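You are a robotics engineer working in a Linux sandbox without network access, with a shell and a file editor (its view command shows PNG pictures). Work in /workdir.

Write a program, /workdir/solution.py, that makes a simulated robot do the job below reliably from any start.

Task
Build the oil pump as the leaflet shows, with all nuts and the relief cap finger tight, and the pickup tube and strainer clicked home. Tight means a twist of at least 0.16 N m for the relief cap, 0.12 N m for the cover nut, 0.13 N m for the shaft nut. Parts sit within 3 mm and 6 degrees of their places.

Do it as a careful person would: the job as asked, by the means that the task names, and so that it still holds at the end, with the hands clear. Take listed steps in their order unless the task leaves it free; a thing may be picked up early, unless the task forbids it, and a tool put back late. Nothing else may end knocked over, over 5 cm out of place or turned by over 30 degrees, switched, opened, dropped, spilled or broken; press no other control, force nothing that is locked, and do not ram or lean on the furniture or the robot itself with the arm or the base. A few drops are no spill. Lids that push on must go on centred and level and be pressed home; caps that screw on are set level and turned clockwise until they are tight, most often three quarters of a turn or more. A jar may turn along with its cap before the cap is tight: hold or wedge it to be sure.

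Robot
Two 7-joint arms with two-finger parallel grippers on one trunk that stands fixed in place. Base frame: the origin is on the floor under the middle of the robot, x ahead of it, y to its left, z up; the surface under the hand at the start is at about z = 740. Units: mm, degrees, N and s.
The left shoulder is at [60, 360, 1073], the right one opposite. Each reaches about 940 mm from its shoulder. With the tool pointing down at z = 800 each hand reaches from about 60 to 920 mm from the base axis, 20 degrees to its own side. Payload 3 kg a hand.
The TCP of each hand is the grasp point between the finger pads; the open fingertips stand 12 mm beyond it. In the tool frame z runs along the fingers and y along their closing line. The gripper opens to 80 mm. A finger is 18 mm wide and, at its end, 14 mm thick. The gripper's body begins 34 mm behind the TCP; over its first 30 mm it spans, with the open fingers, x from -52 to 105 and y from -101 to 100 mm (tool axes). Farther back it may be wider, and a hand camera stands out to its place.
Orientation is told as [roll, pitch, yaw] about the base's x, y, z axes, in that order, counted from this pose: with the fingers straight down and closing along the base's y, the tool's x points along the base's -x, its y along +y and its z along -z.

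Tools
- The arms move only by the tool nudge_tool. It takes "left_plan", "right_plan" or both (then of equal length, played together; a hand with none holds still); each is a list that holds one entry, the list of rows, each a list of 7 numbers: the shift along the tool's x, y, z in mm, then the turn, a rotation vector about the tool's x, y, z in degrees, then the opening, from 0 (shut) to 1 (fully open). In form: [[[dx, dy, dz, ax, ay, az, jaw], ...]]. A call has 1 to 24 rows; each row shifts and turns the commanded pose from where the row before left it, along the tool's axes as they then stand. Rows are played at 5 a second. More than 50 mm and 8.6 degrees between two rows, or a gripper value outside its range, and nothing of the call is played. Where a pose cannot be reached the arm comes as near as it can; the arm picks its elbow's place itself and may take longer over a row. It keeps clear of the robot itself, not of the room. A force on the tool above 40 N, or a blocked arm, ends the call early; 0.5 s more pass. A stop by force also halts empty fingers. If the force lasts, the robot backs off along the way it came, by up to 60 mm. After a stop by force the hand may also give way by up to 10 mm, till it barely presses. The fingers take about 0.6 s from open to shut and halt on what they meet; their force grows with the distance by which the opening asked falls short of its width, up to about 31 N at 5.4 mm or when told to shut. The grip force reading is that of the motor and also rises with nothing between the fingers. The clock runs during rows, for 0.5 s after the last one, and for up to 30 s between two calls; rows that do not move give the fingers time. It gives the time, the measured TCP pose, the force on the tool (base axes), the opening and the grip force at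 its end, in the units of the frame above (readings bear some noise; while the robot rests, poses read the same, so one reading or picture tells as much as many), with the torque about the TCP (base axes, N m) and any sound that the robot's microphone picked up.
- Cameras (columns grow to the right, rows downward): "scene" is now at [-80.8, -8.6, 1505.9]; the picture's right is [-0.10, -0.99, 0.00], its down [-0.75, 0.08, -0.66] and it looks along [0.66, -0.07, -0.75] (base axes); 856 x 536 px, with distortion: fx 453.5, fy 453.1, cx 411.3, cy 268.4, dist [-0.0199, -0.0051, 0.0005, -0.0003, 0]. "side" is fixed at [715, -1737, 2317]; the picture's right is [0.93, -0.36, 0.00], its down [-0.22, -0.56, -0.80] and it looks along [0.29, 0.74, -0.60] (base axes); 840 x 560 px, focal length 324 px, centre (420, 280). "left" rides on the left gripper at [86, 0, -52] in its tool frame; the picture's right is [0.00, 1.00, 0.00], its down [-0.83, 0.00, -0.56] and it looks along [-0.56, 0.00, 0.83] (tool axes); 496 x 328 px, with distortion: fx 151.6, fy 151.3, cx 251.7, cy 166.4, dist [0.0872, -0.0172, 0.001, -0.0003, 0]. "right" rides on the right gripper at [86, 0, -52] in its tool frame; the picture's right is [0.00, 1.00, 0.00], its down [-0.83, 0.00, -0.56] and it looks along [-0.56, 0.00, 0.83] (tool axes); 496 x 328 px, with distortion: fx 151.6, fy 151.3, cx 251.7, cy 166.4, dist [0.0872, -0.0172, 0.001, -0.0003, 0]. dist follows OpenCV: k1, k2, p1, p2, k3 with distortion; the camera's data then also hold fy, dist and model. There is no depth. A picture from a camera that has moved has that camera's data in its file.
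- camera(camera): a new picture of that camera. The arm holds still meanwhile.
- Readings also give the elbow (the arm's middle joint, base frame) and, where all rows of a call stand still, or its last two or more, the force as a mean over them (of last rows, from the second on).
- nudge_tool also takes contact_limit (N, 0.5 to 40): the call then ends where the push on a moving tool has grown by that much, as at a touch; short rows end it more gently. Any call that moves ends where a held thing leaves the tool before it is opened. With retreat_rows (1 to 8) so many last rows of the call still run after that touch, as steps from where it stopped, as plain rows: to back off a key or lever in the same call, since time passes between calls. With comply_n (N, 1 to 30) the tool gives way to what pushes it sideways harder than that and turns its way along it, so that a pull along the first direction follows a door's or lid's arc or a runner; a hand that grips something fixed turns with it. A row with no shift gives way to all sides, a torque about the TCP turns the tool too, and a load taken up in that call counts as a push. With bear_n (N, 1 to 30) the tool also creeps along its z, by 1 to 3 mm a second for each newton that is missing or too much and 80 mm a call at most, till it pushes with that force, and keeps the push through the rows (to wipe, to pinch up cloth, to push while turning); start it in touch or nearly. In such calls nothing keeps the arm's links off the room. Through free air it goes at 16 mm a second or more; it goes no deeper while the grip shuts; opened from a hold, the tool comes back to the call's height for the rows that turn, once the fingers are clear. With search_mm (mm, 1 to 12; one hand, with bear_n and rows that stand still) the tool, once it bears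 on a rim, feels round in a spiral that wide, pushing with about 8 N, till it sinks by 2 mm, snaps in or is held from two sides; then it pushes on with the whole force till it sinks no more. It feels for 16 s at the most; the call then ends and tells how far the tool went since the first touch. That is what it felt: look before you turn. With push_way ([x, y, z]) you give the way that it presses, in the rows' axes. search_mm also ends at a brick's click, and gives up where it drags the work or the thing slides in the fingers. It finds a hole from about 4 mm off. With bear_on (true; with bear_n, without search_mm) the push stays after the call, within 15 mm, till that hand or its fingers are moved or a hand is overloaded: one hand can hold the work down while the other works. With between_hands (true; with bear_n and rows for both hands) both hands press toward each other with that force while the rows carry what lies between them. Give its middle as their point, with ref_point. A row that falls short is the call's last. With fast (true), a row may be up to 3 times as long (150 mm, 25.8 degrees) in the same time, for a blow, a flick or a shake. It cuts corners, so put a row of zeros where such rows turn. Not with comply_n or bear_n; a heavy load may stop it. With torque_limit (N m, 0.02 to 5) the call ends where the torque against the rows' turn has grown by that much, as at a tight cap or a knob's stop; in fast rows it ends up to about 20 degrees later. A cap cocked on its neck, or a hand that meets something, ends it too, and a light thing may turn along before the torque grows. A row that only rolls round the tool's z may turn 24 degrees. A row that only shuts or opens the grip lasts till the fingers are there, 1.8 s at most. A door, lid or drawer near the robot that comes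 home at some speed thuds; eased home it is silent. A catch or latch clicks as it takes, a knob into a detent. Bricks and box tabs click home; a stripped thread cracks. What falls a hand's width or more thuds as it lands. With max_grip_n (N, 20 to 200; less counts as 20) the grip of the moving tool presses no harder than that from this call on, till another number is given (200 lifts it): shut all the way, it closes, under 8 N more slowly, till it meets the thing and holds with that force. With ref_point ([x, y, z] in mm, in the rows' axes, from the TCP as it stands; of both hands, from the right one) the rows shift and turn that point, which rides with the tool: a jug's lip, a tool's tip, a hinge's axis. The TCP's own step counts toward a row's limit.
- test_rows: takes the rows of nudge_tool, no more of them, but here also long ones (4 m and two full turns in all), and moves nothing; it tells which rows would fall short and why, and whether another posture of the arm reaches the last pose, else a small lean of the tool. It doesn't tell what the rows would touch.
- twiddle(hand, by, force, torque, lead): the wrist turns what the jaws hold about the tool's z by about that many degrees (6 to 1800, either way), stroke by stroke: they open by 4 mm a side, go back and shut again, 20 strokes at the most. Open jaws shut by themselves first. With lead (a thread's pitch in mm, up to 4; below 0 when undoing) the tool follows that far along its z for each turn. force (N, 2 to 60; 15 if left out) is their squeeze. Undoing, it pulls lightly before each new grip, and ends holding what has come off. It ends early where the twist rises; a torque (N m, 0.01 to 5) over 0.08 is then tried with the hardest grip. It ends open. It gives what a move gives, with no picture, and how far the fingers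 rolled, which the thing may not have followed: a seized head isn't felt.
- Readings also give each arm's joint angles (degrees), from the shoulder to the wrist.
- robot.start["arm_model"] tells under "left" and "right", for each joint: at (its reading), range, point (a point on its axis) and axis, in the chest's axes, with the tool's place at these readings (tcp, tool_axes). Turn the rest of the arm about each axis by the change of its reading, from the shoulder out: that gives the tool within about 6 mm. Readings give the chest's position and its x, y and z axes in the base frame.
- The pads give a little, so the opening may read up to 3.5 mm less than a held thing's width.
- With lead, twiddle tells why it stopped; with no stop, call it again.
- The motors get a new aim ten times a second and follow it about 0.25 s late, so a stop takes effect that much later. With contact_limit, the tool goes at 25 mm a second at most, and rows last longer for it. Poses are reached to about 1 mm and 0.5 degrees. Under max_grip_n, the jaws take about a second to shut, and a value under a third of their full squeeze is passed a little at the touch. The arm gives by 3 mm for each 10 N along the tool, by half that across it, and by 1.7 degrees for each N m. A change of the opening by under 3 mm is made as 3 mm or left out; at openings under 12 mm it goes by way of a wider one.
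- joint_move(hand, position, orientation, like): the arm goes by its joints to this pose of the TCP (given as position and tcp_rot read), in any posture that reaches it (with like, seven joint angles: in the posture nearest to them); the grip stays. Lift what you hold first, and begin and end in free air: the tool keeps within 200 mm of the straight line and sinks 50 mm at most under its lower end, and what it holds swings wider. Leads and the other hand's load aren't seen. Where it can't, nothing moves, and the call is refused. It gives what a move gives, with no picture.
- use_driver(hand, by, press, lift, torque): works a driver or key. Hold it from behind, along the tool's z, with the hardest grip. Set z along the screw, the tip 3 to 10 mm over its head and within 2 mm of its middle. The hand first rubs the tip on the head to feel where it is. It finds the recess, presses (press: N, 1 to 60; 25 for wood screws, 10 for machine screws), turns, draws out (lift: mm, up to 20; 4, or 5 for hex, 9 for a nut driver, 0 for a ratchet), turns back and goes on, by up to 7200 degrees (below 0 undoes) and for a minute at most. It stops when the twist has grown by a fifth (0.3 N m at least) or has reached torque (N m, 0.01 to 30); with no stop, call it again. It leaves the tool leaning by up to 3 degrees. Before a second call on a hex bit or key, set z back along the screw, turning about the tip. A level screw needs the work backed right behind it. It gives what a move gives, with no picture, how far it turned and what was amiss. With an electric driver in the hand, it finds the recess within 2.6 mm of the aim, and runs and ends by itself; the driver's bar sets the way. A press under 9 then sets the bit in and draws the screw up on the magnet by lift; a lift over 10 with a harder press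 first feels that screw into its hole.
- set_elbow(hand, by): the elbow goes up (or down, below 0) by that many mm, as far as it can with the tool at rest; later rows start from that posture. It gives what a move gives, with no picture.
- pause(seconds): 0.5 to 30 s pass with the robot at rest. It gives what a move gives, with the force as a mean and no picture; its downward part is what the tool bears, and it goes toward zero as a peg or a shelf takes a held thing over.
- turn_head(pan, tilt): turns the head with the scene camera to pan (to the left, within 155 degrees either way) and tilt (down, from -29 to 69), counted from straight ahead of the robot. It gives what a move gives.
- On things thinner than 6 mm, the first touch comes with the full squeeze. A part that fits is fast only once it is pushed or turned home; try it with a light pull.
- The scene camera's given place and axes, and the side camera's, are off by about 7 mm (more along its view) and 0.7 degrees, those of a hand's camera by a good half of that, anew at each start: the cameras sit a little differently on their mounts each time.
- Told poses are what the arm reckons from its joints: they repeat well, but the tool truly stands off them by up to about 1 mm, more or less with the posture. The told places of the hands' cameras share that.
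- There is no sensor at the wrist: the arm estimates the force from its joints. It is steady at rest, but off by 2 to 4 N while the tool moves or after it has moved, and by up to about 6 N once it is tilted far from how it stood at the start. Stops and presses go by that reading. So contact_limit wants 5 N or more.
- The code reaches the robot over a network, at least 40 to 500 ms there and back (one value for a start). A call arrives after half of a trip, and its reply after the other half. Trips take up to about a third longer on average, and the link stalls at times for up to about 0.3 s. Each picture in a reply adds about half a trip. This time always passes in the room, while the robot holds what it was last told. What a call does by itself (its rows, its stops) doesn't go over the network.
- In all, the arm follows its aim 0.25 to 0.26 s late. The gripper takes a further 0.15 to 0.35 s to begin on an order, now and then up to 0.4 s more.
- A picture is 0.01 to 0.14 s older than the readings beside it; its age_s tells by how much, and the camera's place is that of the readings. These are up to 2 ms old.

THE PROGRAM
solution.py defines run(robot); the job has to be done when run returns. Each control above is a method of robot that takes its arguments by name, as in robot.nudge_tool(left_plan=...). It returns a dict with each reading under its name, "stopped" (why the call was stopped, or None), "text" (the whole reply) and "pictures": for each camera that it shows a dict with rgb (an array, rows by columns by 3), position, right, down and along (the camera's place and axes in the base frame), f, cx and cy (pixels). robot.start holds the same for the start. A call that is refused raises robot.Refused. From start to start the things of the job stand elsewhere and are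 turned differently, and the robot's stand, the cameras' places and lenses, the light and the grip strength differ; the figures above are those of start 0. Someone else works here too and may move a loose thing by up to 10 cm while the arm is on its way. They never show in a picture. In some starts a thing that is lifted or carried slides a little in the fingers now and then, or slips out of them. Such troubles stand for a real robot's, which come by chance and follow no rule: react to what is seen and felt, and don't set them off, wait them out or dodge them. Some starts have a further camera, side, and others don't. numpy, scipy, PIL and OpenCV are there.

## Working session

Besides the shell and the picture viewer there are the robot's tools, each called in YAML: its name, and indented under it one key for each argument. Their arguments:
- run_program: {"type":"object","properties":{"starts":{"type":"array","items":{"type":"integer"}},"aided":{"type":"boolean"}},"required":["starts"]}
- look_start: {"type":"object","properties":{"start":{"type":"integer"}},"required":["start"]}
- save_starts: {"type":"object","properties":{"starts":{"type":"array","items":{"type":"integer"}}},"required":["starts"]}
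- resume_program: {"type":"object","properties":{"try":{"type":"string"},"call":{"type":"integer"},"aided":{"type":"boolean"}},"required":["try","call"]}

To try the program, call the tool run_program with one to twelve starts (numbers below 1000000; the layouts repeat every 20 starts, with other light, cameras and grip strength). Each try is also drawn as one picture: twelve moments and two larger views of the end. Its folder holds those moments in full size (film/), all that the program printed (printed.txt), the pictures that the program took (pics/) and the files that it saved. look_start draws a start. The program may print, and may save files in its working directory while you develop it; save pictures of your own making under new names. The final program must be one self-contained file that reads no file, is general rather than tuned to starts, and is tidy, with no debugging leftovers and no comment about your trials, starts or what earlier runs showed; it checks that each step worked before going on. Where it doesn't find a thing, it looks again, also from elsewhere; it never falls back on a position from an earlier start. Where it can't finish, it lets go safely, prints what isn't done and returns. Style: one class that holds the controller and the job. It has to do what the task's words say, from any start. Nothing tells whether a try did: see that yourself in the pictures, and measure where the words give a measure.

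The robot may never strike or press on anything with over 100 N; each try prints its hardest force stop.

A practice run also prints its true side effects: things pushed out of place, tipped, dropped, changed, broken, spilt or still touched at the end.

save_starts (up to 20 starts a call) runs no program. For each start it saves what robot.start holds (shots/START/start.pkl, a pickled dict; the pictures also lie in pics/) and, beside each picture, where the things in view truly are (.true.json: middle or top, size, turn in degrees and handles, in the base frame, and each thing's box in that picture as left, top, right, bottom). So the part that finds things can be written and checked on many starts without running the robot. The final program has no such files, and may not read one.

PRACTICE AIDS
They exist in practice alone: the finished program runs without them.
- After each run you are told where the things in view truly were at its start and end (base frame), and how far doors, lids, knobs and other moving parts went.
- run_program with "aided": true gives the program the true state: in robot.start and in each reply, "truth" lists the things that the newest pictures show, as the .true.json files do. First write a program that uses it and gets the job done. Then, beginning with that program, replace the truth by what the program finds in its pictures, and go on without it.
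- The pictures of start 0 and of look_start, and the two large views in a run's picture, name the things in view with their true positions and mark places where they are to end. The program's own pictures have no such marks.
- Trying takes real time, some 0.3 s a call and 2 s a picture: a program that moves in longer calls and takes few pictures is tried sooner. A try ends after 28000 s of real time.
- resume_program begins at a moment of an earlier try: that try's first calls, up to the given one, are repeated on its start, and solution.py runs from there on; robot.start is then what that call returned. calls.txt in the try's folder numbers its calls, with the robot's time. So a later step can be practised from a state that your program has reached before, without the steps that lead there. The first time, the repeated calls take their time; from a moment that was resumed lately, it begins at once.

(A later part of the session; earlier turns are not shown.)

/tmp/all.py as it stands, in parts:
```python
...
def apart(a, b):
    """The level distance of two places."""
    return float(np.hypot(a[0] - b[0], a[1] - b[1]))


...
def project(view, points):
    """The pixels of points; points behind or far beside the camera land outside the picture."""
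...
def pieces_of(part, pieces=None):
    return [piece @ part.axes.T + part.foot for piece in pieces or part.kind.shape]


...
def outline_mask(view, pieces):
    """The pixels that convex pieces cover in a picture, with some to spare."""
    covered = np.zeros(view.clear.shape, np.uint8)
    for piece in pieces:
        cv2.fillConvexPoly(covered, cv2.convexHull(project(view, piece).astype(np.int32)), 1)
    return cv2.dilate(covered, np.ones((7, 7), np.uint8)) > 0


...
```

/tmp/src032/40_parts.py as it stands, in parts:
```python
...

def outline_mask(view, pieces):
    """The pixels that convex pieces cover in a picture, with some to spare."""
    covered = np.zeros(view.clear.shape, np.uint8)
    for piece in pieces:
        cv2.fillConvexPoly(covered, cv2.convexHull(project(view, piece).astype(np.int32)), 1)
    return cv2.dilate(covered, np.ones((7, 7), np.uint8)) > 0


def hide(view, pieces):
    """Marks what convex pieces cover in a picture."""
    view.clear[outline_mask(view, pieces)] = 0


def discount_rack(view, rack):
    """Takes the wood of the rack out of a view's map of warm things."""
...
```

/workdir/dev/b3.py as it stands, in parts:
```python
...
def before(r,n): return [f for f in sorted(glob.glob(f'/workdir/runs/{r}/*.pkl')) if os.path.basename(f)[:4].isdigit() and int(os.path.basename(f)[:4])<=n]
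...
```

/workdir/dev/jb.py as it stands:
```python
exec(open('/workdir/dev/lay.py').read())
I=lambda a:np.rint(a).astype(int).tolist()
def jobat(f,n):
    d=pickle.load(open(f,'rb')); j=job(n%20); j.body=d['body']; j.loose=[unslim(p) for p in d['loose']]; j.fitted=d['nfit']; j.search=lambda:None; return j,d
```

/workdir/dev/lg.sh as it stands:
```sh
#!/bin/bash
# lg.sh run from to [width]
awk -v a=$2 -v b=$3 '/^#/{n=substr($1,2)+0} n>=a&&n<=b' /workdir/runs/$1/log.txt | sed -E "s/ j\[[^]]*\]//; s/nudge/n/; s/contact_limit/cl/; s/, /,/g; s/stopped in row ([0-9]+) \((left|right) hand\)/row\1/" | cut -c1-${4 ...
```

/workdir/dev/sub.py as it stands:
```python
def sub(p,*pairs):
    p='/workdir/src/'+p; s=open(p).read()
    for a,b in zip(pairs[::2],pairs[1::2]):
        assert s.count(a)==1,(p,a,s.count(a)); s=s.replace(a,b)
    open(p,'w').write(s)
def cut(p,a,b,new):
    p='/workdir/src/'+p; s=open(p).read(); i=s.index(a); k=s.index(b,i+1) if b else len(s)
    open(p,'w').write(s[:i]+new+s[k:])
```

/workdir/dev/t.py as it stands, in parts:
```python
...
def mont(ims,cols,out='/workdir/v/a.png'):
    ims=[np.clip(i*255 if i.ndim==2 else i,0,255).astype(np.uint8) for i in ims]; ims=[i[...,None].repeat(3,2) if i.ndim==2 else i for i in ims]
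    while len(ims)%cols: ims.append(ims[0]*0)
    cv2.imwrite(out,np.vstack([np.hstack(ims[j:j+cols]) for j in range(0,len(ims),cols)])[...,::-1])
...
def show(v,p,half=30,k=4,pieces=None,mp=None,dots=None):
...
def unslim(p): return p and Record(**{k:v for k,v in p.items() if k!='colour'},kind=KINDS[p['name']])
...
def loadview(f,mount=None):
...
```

View /workdir/v/a.png

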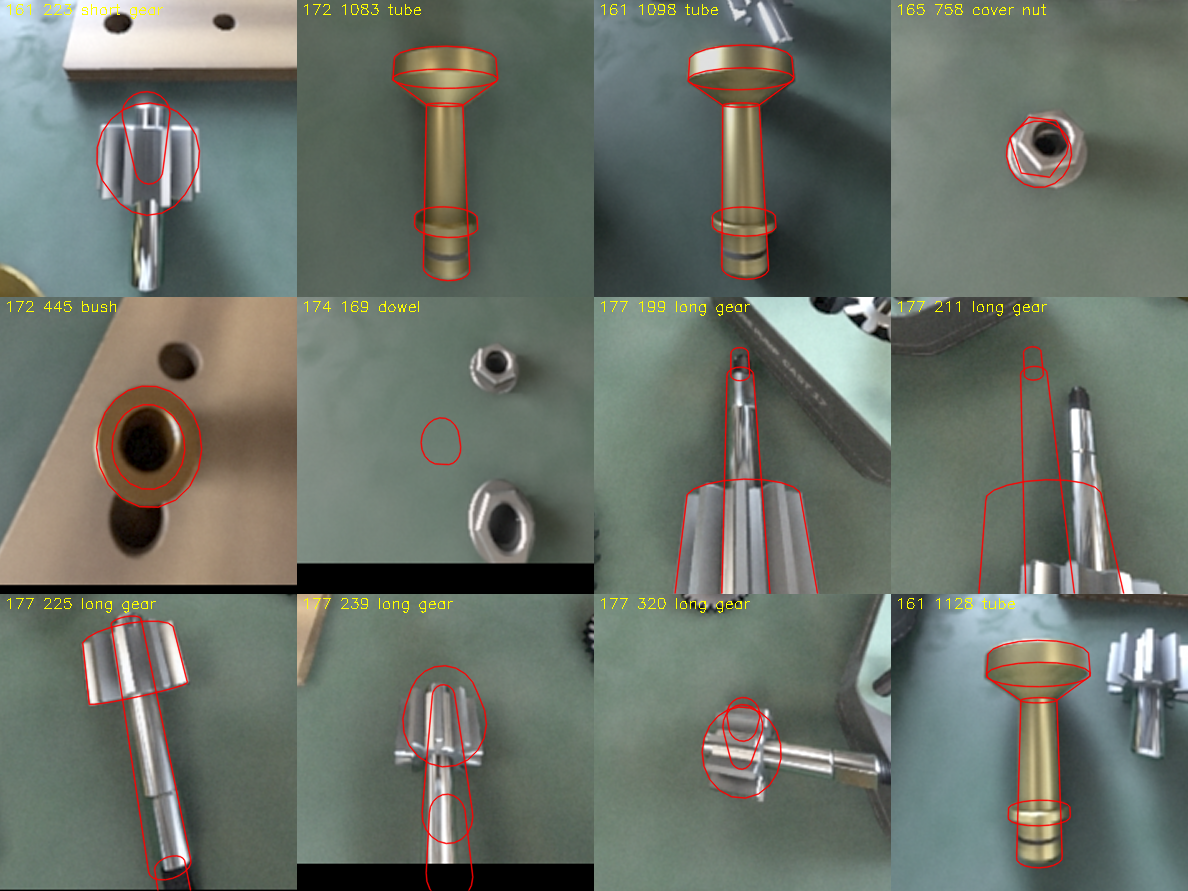

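```bash
cd /workdir; cat > dev/b7.py <<'E'
exec(open('/workdir/dev/b3.py').read().split("if __name__")[0])
import collections
S=collections.defaultdict(list)
for r in sorted(glob.glob('/workdir/runs/03[02]_*')+glob.glob('/workdir/runs/028_*')):
    for l in open(r+'/log.txt'):
        if l.startswith('> inspect'):
            w=l[10:].split(' [')[0].rsplit(' ',1); S[w[0]].append((float(w[1]),r[-3:]))
for k,v in S.items(): print(k,len(v),np.median([a for a,b in v]),sorted(v)[:6])
f=[f for f in before('032_start172',1083) if 'nadir' in f][-1]; v=loadview(f); p=[unslim(q) for q in v.d['loose'] if q['name']=='tube'][0]
m=outline_mask(v,pieces_of(p)); print('warm in tube',np.quantile(v.warm[m],[.25,.5,.75,.9]),'map',v.maps['warm'][m].mean(),'bench',v.bench_colour,'rack overlap',(m&outline_mask(v,pieces_of([unslim(q) for q in v.d['loose'] if q['name']=='rack'][0]))).mean())
mont([gam(v.rgb),v.maps['warm']],2)
E
python dev/b7.py; dev/lg.sh 032_start172 436 445 150
```

```text
dowel 87 0.77 [(0.33, '172'), (0.48, '118'), (0.56, '172'), (0.57, '172'), (0.59, '172'), (0.62, '172')]
short gear 45 0.74 [(0.49, '101'), (0.54, '170'), (0.59, '101'), (0.59, '120'), (0.6, '170'), (0.6, '170')]
long gear 57 0.7 [(0.35, '177'), (0.37, '177'), (0.5, '177'), (0.51, '177'), (0.57, '177'), (0.57, '177')]
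plunger 43 0.85 [(0.69, '172'), (0.77, '126'), (0.77, '172'), (0.78, '106'), (0.79, '130'), (0.8, '116')]
spring 42 0.875 [(0.75, '165'), (0.79, '113'), (0.82, '115'), (0.82, '118'), (0.82, '122'), (0.82, '122')]
relief cap 40 0.77 [(0.61, '106'), (0.7, '161'), (0.71, '130'), (0.71, '161'), (0.71, '167'), (0.72, '105')]
cover 40 0.76 [(0.5, '118'), (0.6, '105'), (0.63, '118'), (0.68, '117'), (0.7, '103'), (0.7, '115')]
bush 85 0.9 [(0.73, '167'), (0.73, '167'), (0.74, '167'), (0.74, '172'), (0.75, '167'), (0.75, '170')]
cover nut 138 0.86 [(0.51, '165'), (0.52, '165'), (0.52, '165'), (0.53, '165'), (0.65, '165'), (0.69, '106')]
drive gear 36 0.51 [(0.43, '117'), (0.44, '172'), (0.47, '167'), (0.47, '174'), (0.48, '106'), (0.48, '119')]
shaft nut 40 0.895 [(0.8, '172'), (0.83, '172'), (0.85, '163'), (0.85, '174'), (0.86, '103'), (0.86, '116')]
tube 47 0.67 [(0.37, '167'), (0.38, '167'), (0.47, '103'), (0.49, '103'), (0.54, '163'), (0.55, '101')]
strainer 32 0.78 [(0.59, '105'), (0.61, '165'), (0.63, '165'), (0.64, '113'), (0.64, '128'), (0.66, '117')]
warm in tube [0.12 0.46 0.56 0.62] map 0.13587084 bench [54. 68. 57.] rack overlap 0.03841709284028324
#436 t836.4 n1 l [338.8,561.0,1000.2] [-0.2,-0.2,-0.2] F[1.8,0.9,1.2] M-0.04 w0.0 g26   
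#437 t840.8 n19 r [435.9,52.9,805.7] [-0.1,0.3,99.8] F[0.2,0.6,0.7] M0.11 w45.9 g0   
#438 camera right nadir_bush
> inspect bush 0.74 [0.0,0.0,0.0] true-est [-0.7,-0.8,-0.5] yaw 156.0/0 tilt 0
> plan right direct 3.6 [449,-17,784,100,0,0] [510,-152,816,100,0,0] 0
#439 t842.8 n2 r [449.3,-17.8,807.4] [0.0,0.2,99.9] F[0.5,0.3,-0.6] M0.14 w45.9 g0   
#440 camera right hover_bush
#441 t844.4 n5 r [449.5,-17.7,783.6] [0.0,0.4,99.9] F[0.1,1.5,0.4] M0.27 w45.9 g0 {'cl': 8}  
#442 t845.6 n1 r [449.5,-17.7,783.6] [0.0,0.3,99.9] F[0.2,1.6,0.4] M0.26 w24.8 g37   
#443 t848.1 n9 r [464.6,-51.3,858.6] [-0.1,0.2,40.4] F[-0.3,0.3,-2.5] M0.15 w24.8 g37   
#444 camera right body
> across [-118,-46,859] True
> body [509.9,-169.4,269.8] [0.1,-0.2,-359.8]
> held bush [0.8,-0.8,0.5] tilt 0
#445 t851.0 n9 r [510.3,-152.6,887.0] [0.1,0.1,99.9] F[0.2,1.2,0.3] M0.22 w0.0 g29  row9: the held thing left the tool ['stopped in row 9 (right hand)
```

View /workdir/v/a.png

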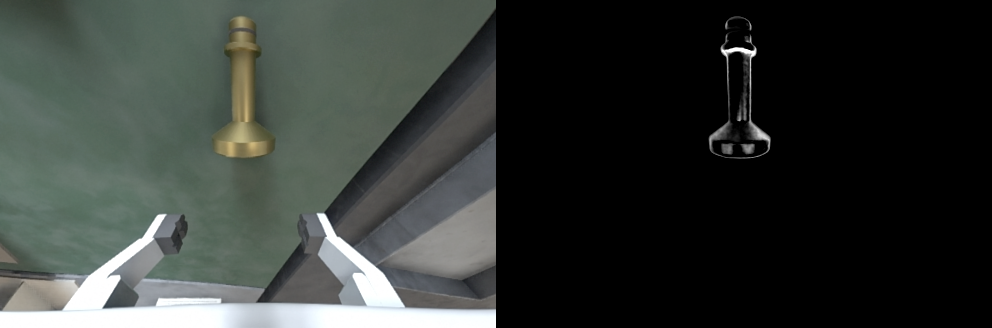

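```bash
cd /workdir; cat > /tmp/e2.py <<'E'
exec(open('/workdir/dev/sub.py').read())
cut('40_parts.py','def outline_mask(','def hide(','''def outline_mask(view, pieces):
    """The pixels that convex pieces cover in a picture, with some to spare; pieces may reach behind the camera."""
    def ahead(points):
        return (points - view.place) @ view.axes[2] > 0.15 * np.linalg.norm(points - view.place, axis=-1)

    covered = np.zeros(view.clear.shape, np.uint8)
    for piece in pieces:
        if ahead(piece).any():
            points = piece if ahead(piece).all() else np.linspace(piece[:, None], piece[ahead(piece)], 12)
            cv2.fillConvexPoly(covered, cv2.convexHull(project(view, points[ahead(points)]).astype(np.int32)), 1)
    return cv2.dilate(covered, np.ones((7, 7), np.uint8)) > 0


''')
E
python /tmp/e2.py; cat > dev/b4.py <<'E'
exec(open('/workdir/dev/b3.py').read().split("if __name__")[0])
ims=[]
for r,n,p in (('032_start174',101,(575,120,762)),('032_start165',698,(588,-106,746))):
    vs=[loadview(f) for f in before(r,n)[-4:]]; ims+=[show(v,np.array(p,float),24,5) for v in vs]
    print([(t['name'],t['centre'],t['tilt']) for v in vs[:2] for t in v.d['truth'] if apart(t['centre'],p)<45])
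mont(ims,4)
E
python dev/b4.py; grep -n "" runs/032_start165/out.txt | sed -n '/DROP cover nut \[592/,+8p' | cut -c1-130; dev/lg.sh 032_start165 676 760 130 | grep "^>"
```

```text
[('dowel', [575.0, 120.0, 762.0], 51), ('dowel', [575.0, 120.0, 762.0], 51)]
[('cover nut', [588.0, -106.0, 745.0], 0), ('cover nut', [592.0, -108.0, 756.0], 0), ('cover nut', [588.0, -106.0, 745.0], 0), ('cover nut', [592.0, -108.0, 756.0], 0)]
54:#687 DROP cover nut [592, -101, 826] body frame [-3, 134]
55:  #687 recover right
56:  #688 search [592, -101, 826]
57:   found [('cover nut', [381, -614, 751], 110, 0.47)]
58:  #758 cover nut: the fingers did not close on it
59:  #758 recover right
60:  #759 search [588, -107, 746]
61:   found [('cover nut', [588, -107, 746], 0, 0.62)]
62:  #776 cover nut: the fingers did not close on it
> tight
> DONE cover nut
> FIT cover nut 12
> inspect cover nut 0.69 [0.5,0.7,0.0] true-est [-0.2,-0.5,1.5] yaw 28.0/-8 tilt 6
> plan right direct 5.7 [593,-124,756,112,0,0] [628,2,807,155,0,0] 60
> DROP
> FIT cover nut 12
> inspect cover nut 0.52 [0.0,0.1,0.0] true-est [0.0,0.8,-0.5] yaw 38.0/7 tilt 0
> plan right direct 5.1 [588,-107,756,127,0,0] [628,2,807,155,0,0] 60
> FIT cover nut 12
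```

View /workdir/v/a.png

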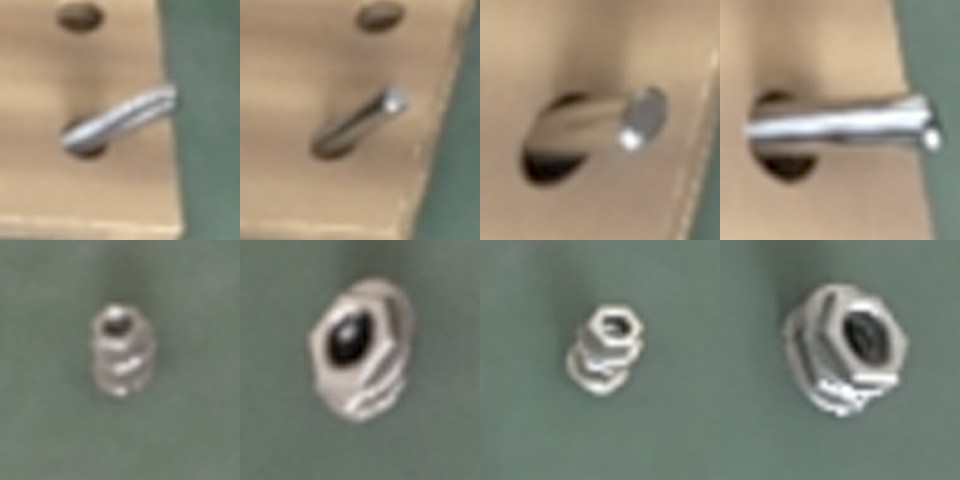

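```bash
cd /workdir; wc -l src/*.py; cat mk.sh; cat src/10_geom.py src/20_pic.py
```

```text
   68 src/10_geom.py
  173 src/20_pic.py
   64 src/30_body.py
  358 src/40_parts.py
   92 src/45_close.py
  174 src/50_room.py
  218 src/60_plan.py
  187 src/70_control.py
  122 src/75_find.py
  388 src/80_job.py
 1844 total
#!/bin/bash
cd /workdir; cat src/[1-8]*.py "$@" > solution.py; python -c "import solution"
"""Builds the oil pump of the leaflet from the parts that lie on the bench.

Lengths are in mm, angles in degrees, forces in N; places are in the robot's base frame
unless a name or comment says otherwise.
"""
import functools
import itertools
from types import SimpleNamespace as Record

import cv2
import numpy as np
from scipy import ndimage
from scipy.spatial import ConvexHull
from scipy.spatial.transform import Rotation

TABLE = 740.0
UP = np.array([0.0, 0.0, 1.0])
HANDS = ("left", "right")


# --------------------------------------------------------------------------- geometry

def turned(vector):
    """The rotation matrix of a rotation vector."""
    return cv2.Rodrigues(np.radians(np.asarray(vector, float)))[0]


def turn_between(a, b):
    """The rotation vector, in the axes of a, that turns orientation a into b."""
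    return Rotation.from_matrix(a.T @ b).as_rotvec(degrees=True)


def about_z(angle):
    return turned([0, 0, angle])


def tool_axes(yaw, pitch=0.0, roll=0.0):
    """The tool's axes as columns. A pitch below 0 swings the fingers away from the camera."""
    return about_z(yaw) @ turned([0, pitch, 0]) @ turned([roll, 0, 0]) @ np.diag([-1.0, 1.0, -1.0])


def heading(angle):
    """Level unit vectors at these angles."""
    a = np.radians(angle)
    return np.stack([np.cos(a), np.sin(a), np.zeros_like(a)], -1)


def bearing(vector):
    return float(np.degrees(np.arctan2(vector[1], vector[0])))


def wrap(angle, period=360.0):
    return (angle + period / 2) % period - period / 2


def apart(a, b):
    """The level distance of two places."""
    return float(np.hypot(a[0] - b[0], a[1] - b[1]))


def at_height(place, z):
    return np.array([place[0], place[1], z], float)


def placed(pose, points):
    """Points given in the frame (x, y, yaw) of a thing, in the base frame."""
    return np.asarray(points, float) @ about_z(pose[2]).T + [pose[0], pose[1], 0.0]


# --------------------------------------------------------------------------- pictures

def make_view(picture, tool=None):
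    """A picture with its camera and its colour maps; tool gives the axes of a hand that bears it."""
    rgb = picture["rgb"].astype(np.float32)
    view = Record(rgb=rgb, tool=tool,
                  told_place=np.array(picture["position"], float),
                  told_axes=np.array([picture["right"], picture["down"], picture["along"]], float),
                  focal=np.array([picture["f"], picture.get("fy", picture["f"])]),
                  centre=np.array([picture["cx"], picture["cy"]]),
                  dist=np.array(picture.get("dist", np.zeros(5)), float),
                  clear=np.ones(rgb.shape[:2], np.float32))
    view.place, view.axes = view.told_place, view.told_axes
    return view


def remount(view, error):
    """Corrects a hand camera for its mounting error (shift and turn in the tool's axes)."""
    view.place = view.told_place + view.tool @ error[:3]
    view.axes = view.told_axes @ turned(view.tool @ error[3:]).T


def project(view, points):
    """The pixels of points; points behind or far beside the camera land outside the picture."""
    local = (np.asarray(points, float) - view.place) @ view.axes.T
    depth = np.maximum(local[..., 2], 1e-3)
    x, y = local[..., 0] / depth, local[..., 1] / depth
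    r2 = np.minimum(x * x + y * y, 4.0)
    k1, k2, p1, p2, k3 = view.dist
    gain = 1 + r2 * (k1 + r2 * (k2 + r2 * k3))
    bent = np.stack([x * gain + 2 * p1 * x * y + p2 * (r2 + 2 * x * x),
                     y * gain + p1 * (r2 + 2 * y * y) + 2 * p2 * x * y], -1)
    return np.clip(bent * view.focal + view.centre, -3000, 3000)


def sample(image, pixels, outside=0.0):
    """The image's values at pixels of any shape."""
    flat = pixels.reshape(-1, 2).astype(np.float32)
    grid = np.resize(flat, (len(flat) // 1024 + 1, 1024, 2))
    values = cv2.remap(image, grid, None, cv2.INTER_LINEAR, borderValue=(outside,) * 4)
    return values.reshape(-1, *image.shape[2:])[:len(flat)].reshape(pixels.shape[:-1] + image.shape[2:])


def level_grid(centre, half_x, half_y, step, z):
    """Points on a level grid, indexed by x, then y."""
    xs, ys = np.arange(-half_x, half_x + step / 2, step), np.arange(-half_y, half_y + step / 2, step)
    return np.stack(np.broadcast_arrays(centre[0] + xs[:, None], centre[1] + ys[None], z), -1)


def ramp(value, zero, one):
    return np.clip((value - zero) / (one - zero), 0, 1).astype(np.float32)


def add_colour_maps(view):
    """Adds the maps that tell the materials apart; all are relative to the bench's own colour."""
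    logs = np.log(cv2.GaussianBlur(view.rgb, (0, 0), 0.7) + 6)
    red, green, blue = logs[..., 0], logs[..., 1], logs[..., 2]
    greenness, warmth, light = green - (red + blue) / 2, red - blue, logs.mean(-1)
    bench = (greenness > 0.09) & (np.abs(warmth + 0.1) < 0.25)
    if bench.mean() < 0.02:
        bench = greenness >= np.quantile(greenness, 0.9)
    view.bench_colour = np.median(view.rgb[bench], 0)
    view.green = greenness / np.median(greenness[bench])
    view.warm = warmth - np.median(warmth[bench]) - 0.12
    view.light = light - np.median(light[bench])
    view.orange = red - green - np.median((red - green)[bench]) - 0.21
    view.maps = {"grey": ramp(view.green, 0.8, 0.3) * ramp(np.abs(view.warm), 0.4, 0.2),
                 "wood": ramp(view.warm, 0.02, 0.2),
                 "warm": ramp(view.warm, 0.15, 0.5),
                 "blue": ramp(view.warm, -0.3, -0.65)}
    view.thing = np.maximum(ramp(view.green, 0.8, 0.3), view.maps["warm"])
    return view


def find_pattern(image, grid, pattern, half, yaws, noise):
    """The pose (x, y, yaw) at which a pattern best correlates with an image over a level grid."""
    step = grid[1, 0, 0] - grid[0, 0, 0]
    radius = step * np.ceil(np.hypot(*half) / step)
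    offsets = level_grid((0, 0), radius, radius, step, 0.0)
    image, best = image.astype(np.float32), (None, -1.0)
    for yaw in yaws:
        own = offsets @ about_z(yaw)
        window = ((np.abs(own[..., 0]) <= half[0]) & (np.abs(own[..., 1]) <= half[1])).astype(np.float32)
        window /= window.sum()
        values = pattern(own)
        values = values - (values * window).sum()
        kernel = values * window / np.sqrt((values ** 2 * window).sum())
        variance = cv2.filter2D(image ** 2, -1, window) - cv2.filter2D(image, -1, window) ** 2
        match = cv2.filter2D(image, -1, kernel.astype(np.float32)) / np.sqrt(np.maximum(variance, 0) + noise ** 2)
        if match.max() > best[1]:
            best = np.array([*grid.reshape(-1, 3)[match.argmax(), :2], yaw]), float(match.max())
    return best


def circle(x, y, z, radius, count=24):
    """An outline: rows of place, outward direction and tangent."""
    out = heading(np.arange(count) * 360.0 / count)
    return np.stack([[x, y, z] + radius * out, out, np.cross(UP, out)], 1)


def rectangle(half_x, half_y, z, corner, step=6.0):
    """The straight parts of a rounded rectangle's outline."""
    rows = []
    for angle, (reach, half) in zip((0, 90, 180, 270), ((half_x, half_y), (half_y, half_x)) * 2):
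        out, along = heading(angle), heading(angle + 90)
        rows += [(reach * out + s * along + z * UP, out, along)
                 for s in np.linspace(corner - half, half - corner, int(2 * (half - corner) / step) + 1)]
    return np.array(rows)


def hole(*arguments):
    """A circle whose inside is the empty side."""
    return circle(*arguments) * [[1], [-1], [1]]


def outline_at(pose, outline):
    moved = outline @ about_z(pose[2]).T
    moved[:, 0, :2] += pose[:2]
    return moved


def find_edges(view, image, outline, reach):
    """Where, across each point of an outline, the image falls most steeply outward.

    Returns the edge's pixels, its normals in the picture and how far the image falls per pixel.
    """
    pixels = project(view, outline[:, 0])
    along = project(view, outline[:, 0] + 0.1 * outline[:, 2]) - pixels
    normals = along[:, ::-1] * [1, -1] / (np.linalg.norm(along, axis=1, keepdims=True) + 1e-9)
    outward = project(view, outline[:, 0] + 0.1 * outline[:, 1]) - pixels
    normals *= np.sign((normals * outward).sum(1, keepdims=True))
    steps = np.arange(-reach - 2, reach + 2.01, 0.25)
    across = pixels[:, None] + steps[:, None] * normals[:, None]
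    profile = sample(image, across)
    fall, steps = (profile[:, :-6] - profile[:, 6:]) / 1.5, steps[3:-3]
    best = np.argmax(fall * np.exp(-0.5 * (steps / reach) ** 2), 1)
    peak = np.take_along_axis(fall, best[:, None], 1)
    near = np.abs(steps - steps[best, None]) < 1.6
    weights = np.maximum(fall - 0.6 * peak, 0) * near + 1e-9 * near
    offset = (weights * steps).sum(1) / weights.sum(1)
    seen = sample(view.clear, across[:, ::4]).min(1) > 0.99
    return pixels + offset[:, None] * normals, normals, np.where(seen, peak[:, 0], np.nan)


def fit_outlines(views, images, outlines, start, spread, reaches, contrast):
    """Finds the parameters for which outlines(parameters), one for each view, lie on the images' edges.

    spread is how far each parameter is expected to be off. Returns the parameters and the share
    of the visible outline that found its edge.
    """
    start, spread = np.array(start, float), np.array(spread, float)
    found = start.copy()

    def misses(parameters):
        return np.concatenate([((project(view, outline[:, 0]) - pixels) * normals).sum(1) for
                               view, outline, (pixels, normals, _) in zip(views, outlines(parameters), edges)])

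    for reach in reaches:
        edges = [find_edges(*row, reach) for row in zip(views, images, outlines(found))]
        fall = np.concatenate([edge[2] for edge in edges])
        trust = ramp(np.nan_to_num(fall), 0.3 * contrast, contrast)
        miss = misses(found)
        slope = np.stack([(misses(found + 0.01 * step) - miss) / 0.01 for step in np.diag(spread)], 1)
        change = np.zeros(len(found))
        for width in (reach, reach / 2, reach / 4, reach / 4):
            weight = trust / (1 + ((miss + slope @ change) / width) ** 2) / 0.5 ** 2
            change = -np.linalg.solve(slope.T * weight @ slope + np.eye(len(found)),
                                      slope.T * weight @ miss + (found - start) / spread)
        found += change * spread
    on_edge = (np.abs(misses(found)) < 1.0) & (trust > 0.3)
    return found, on_edge.sum() / max(np.isfinite(fall).sum(), 0.3 * len(fall))
```

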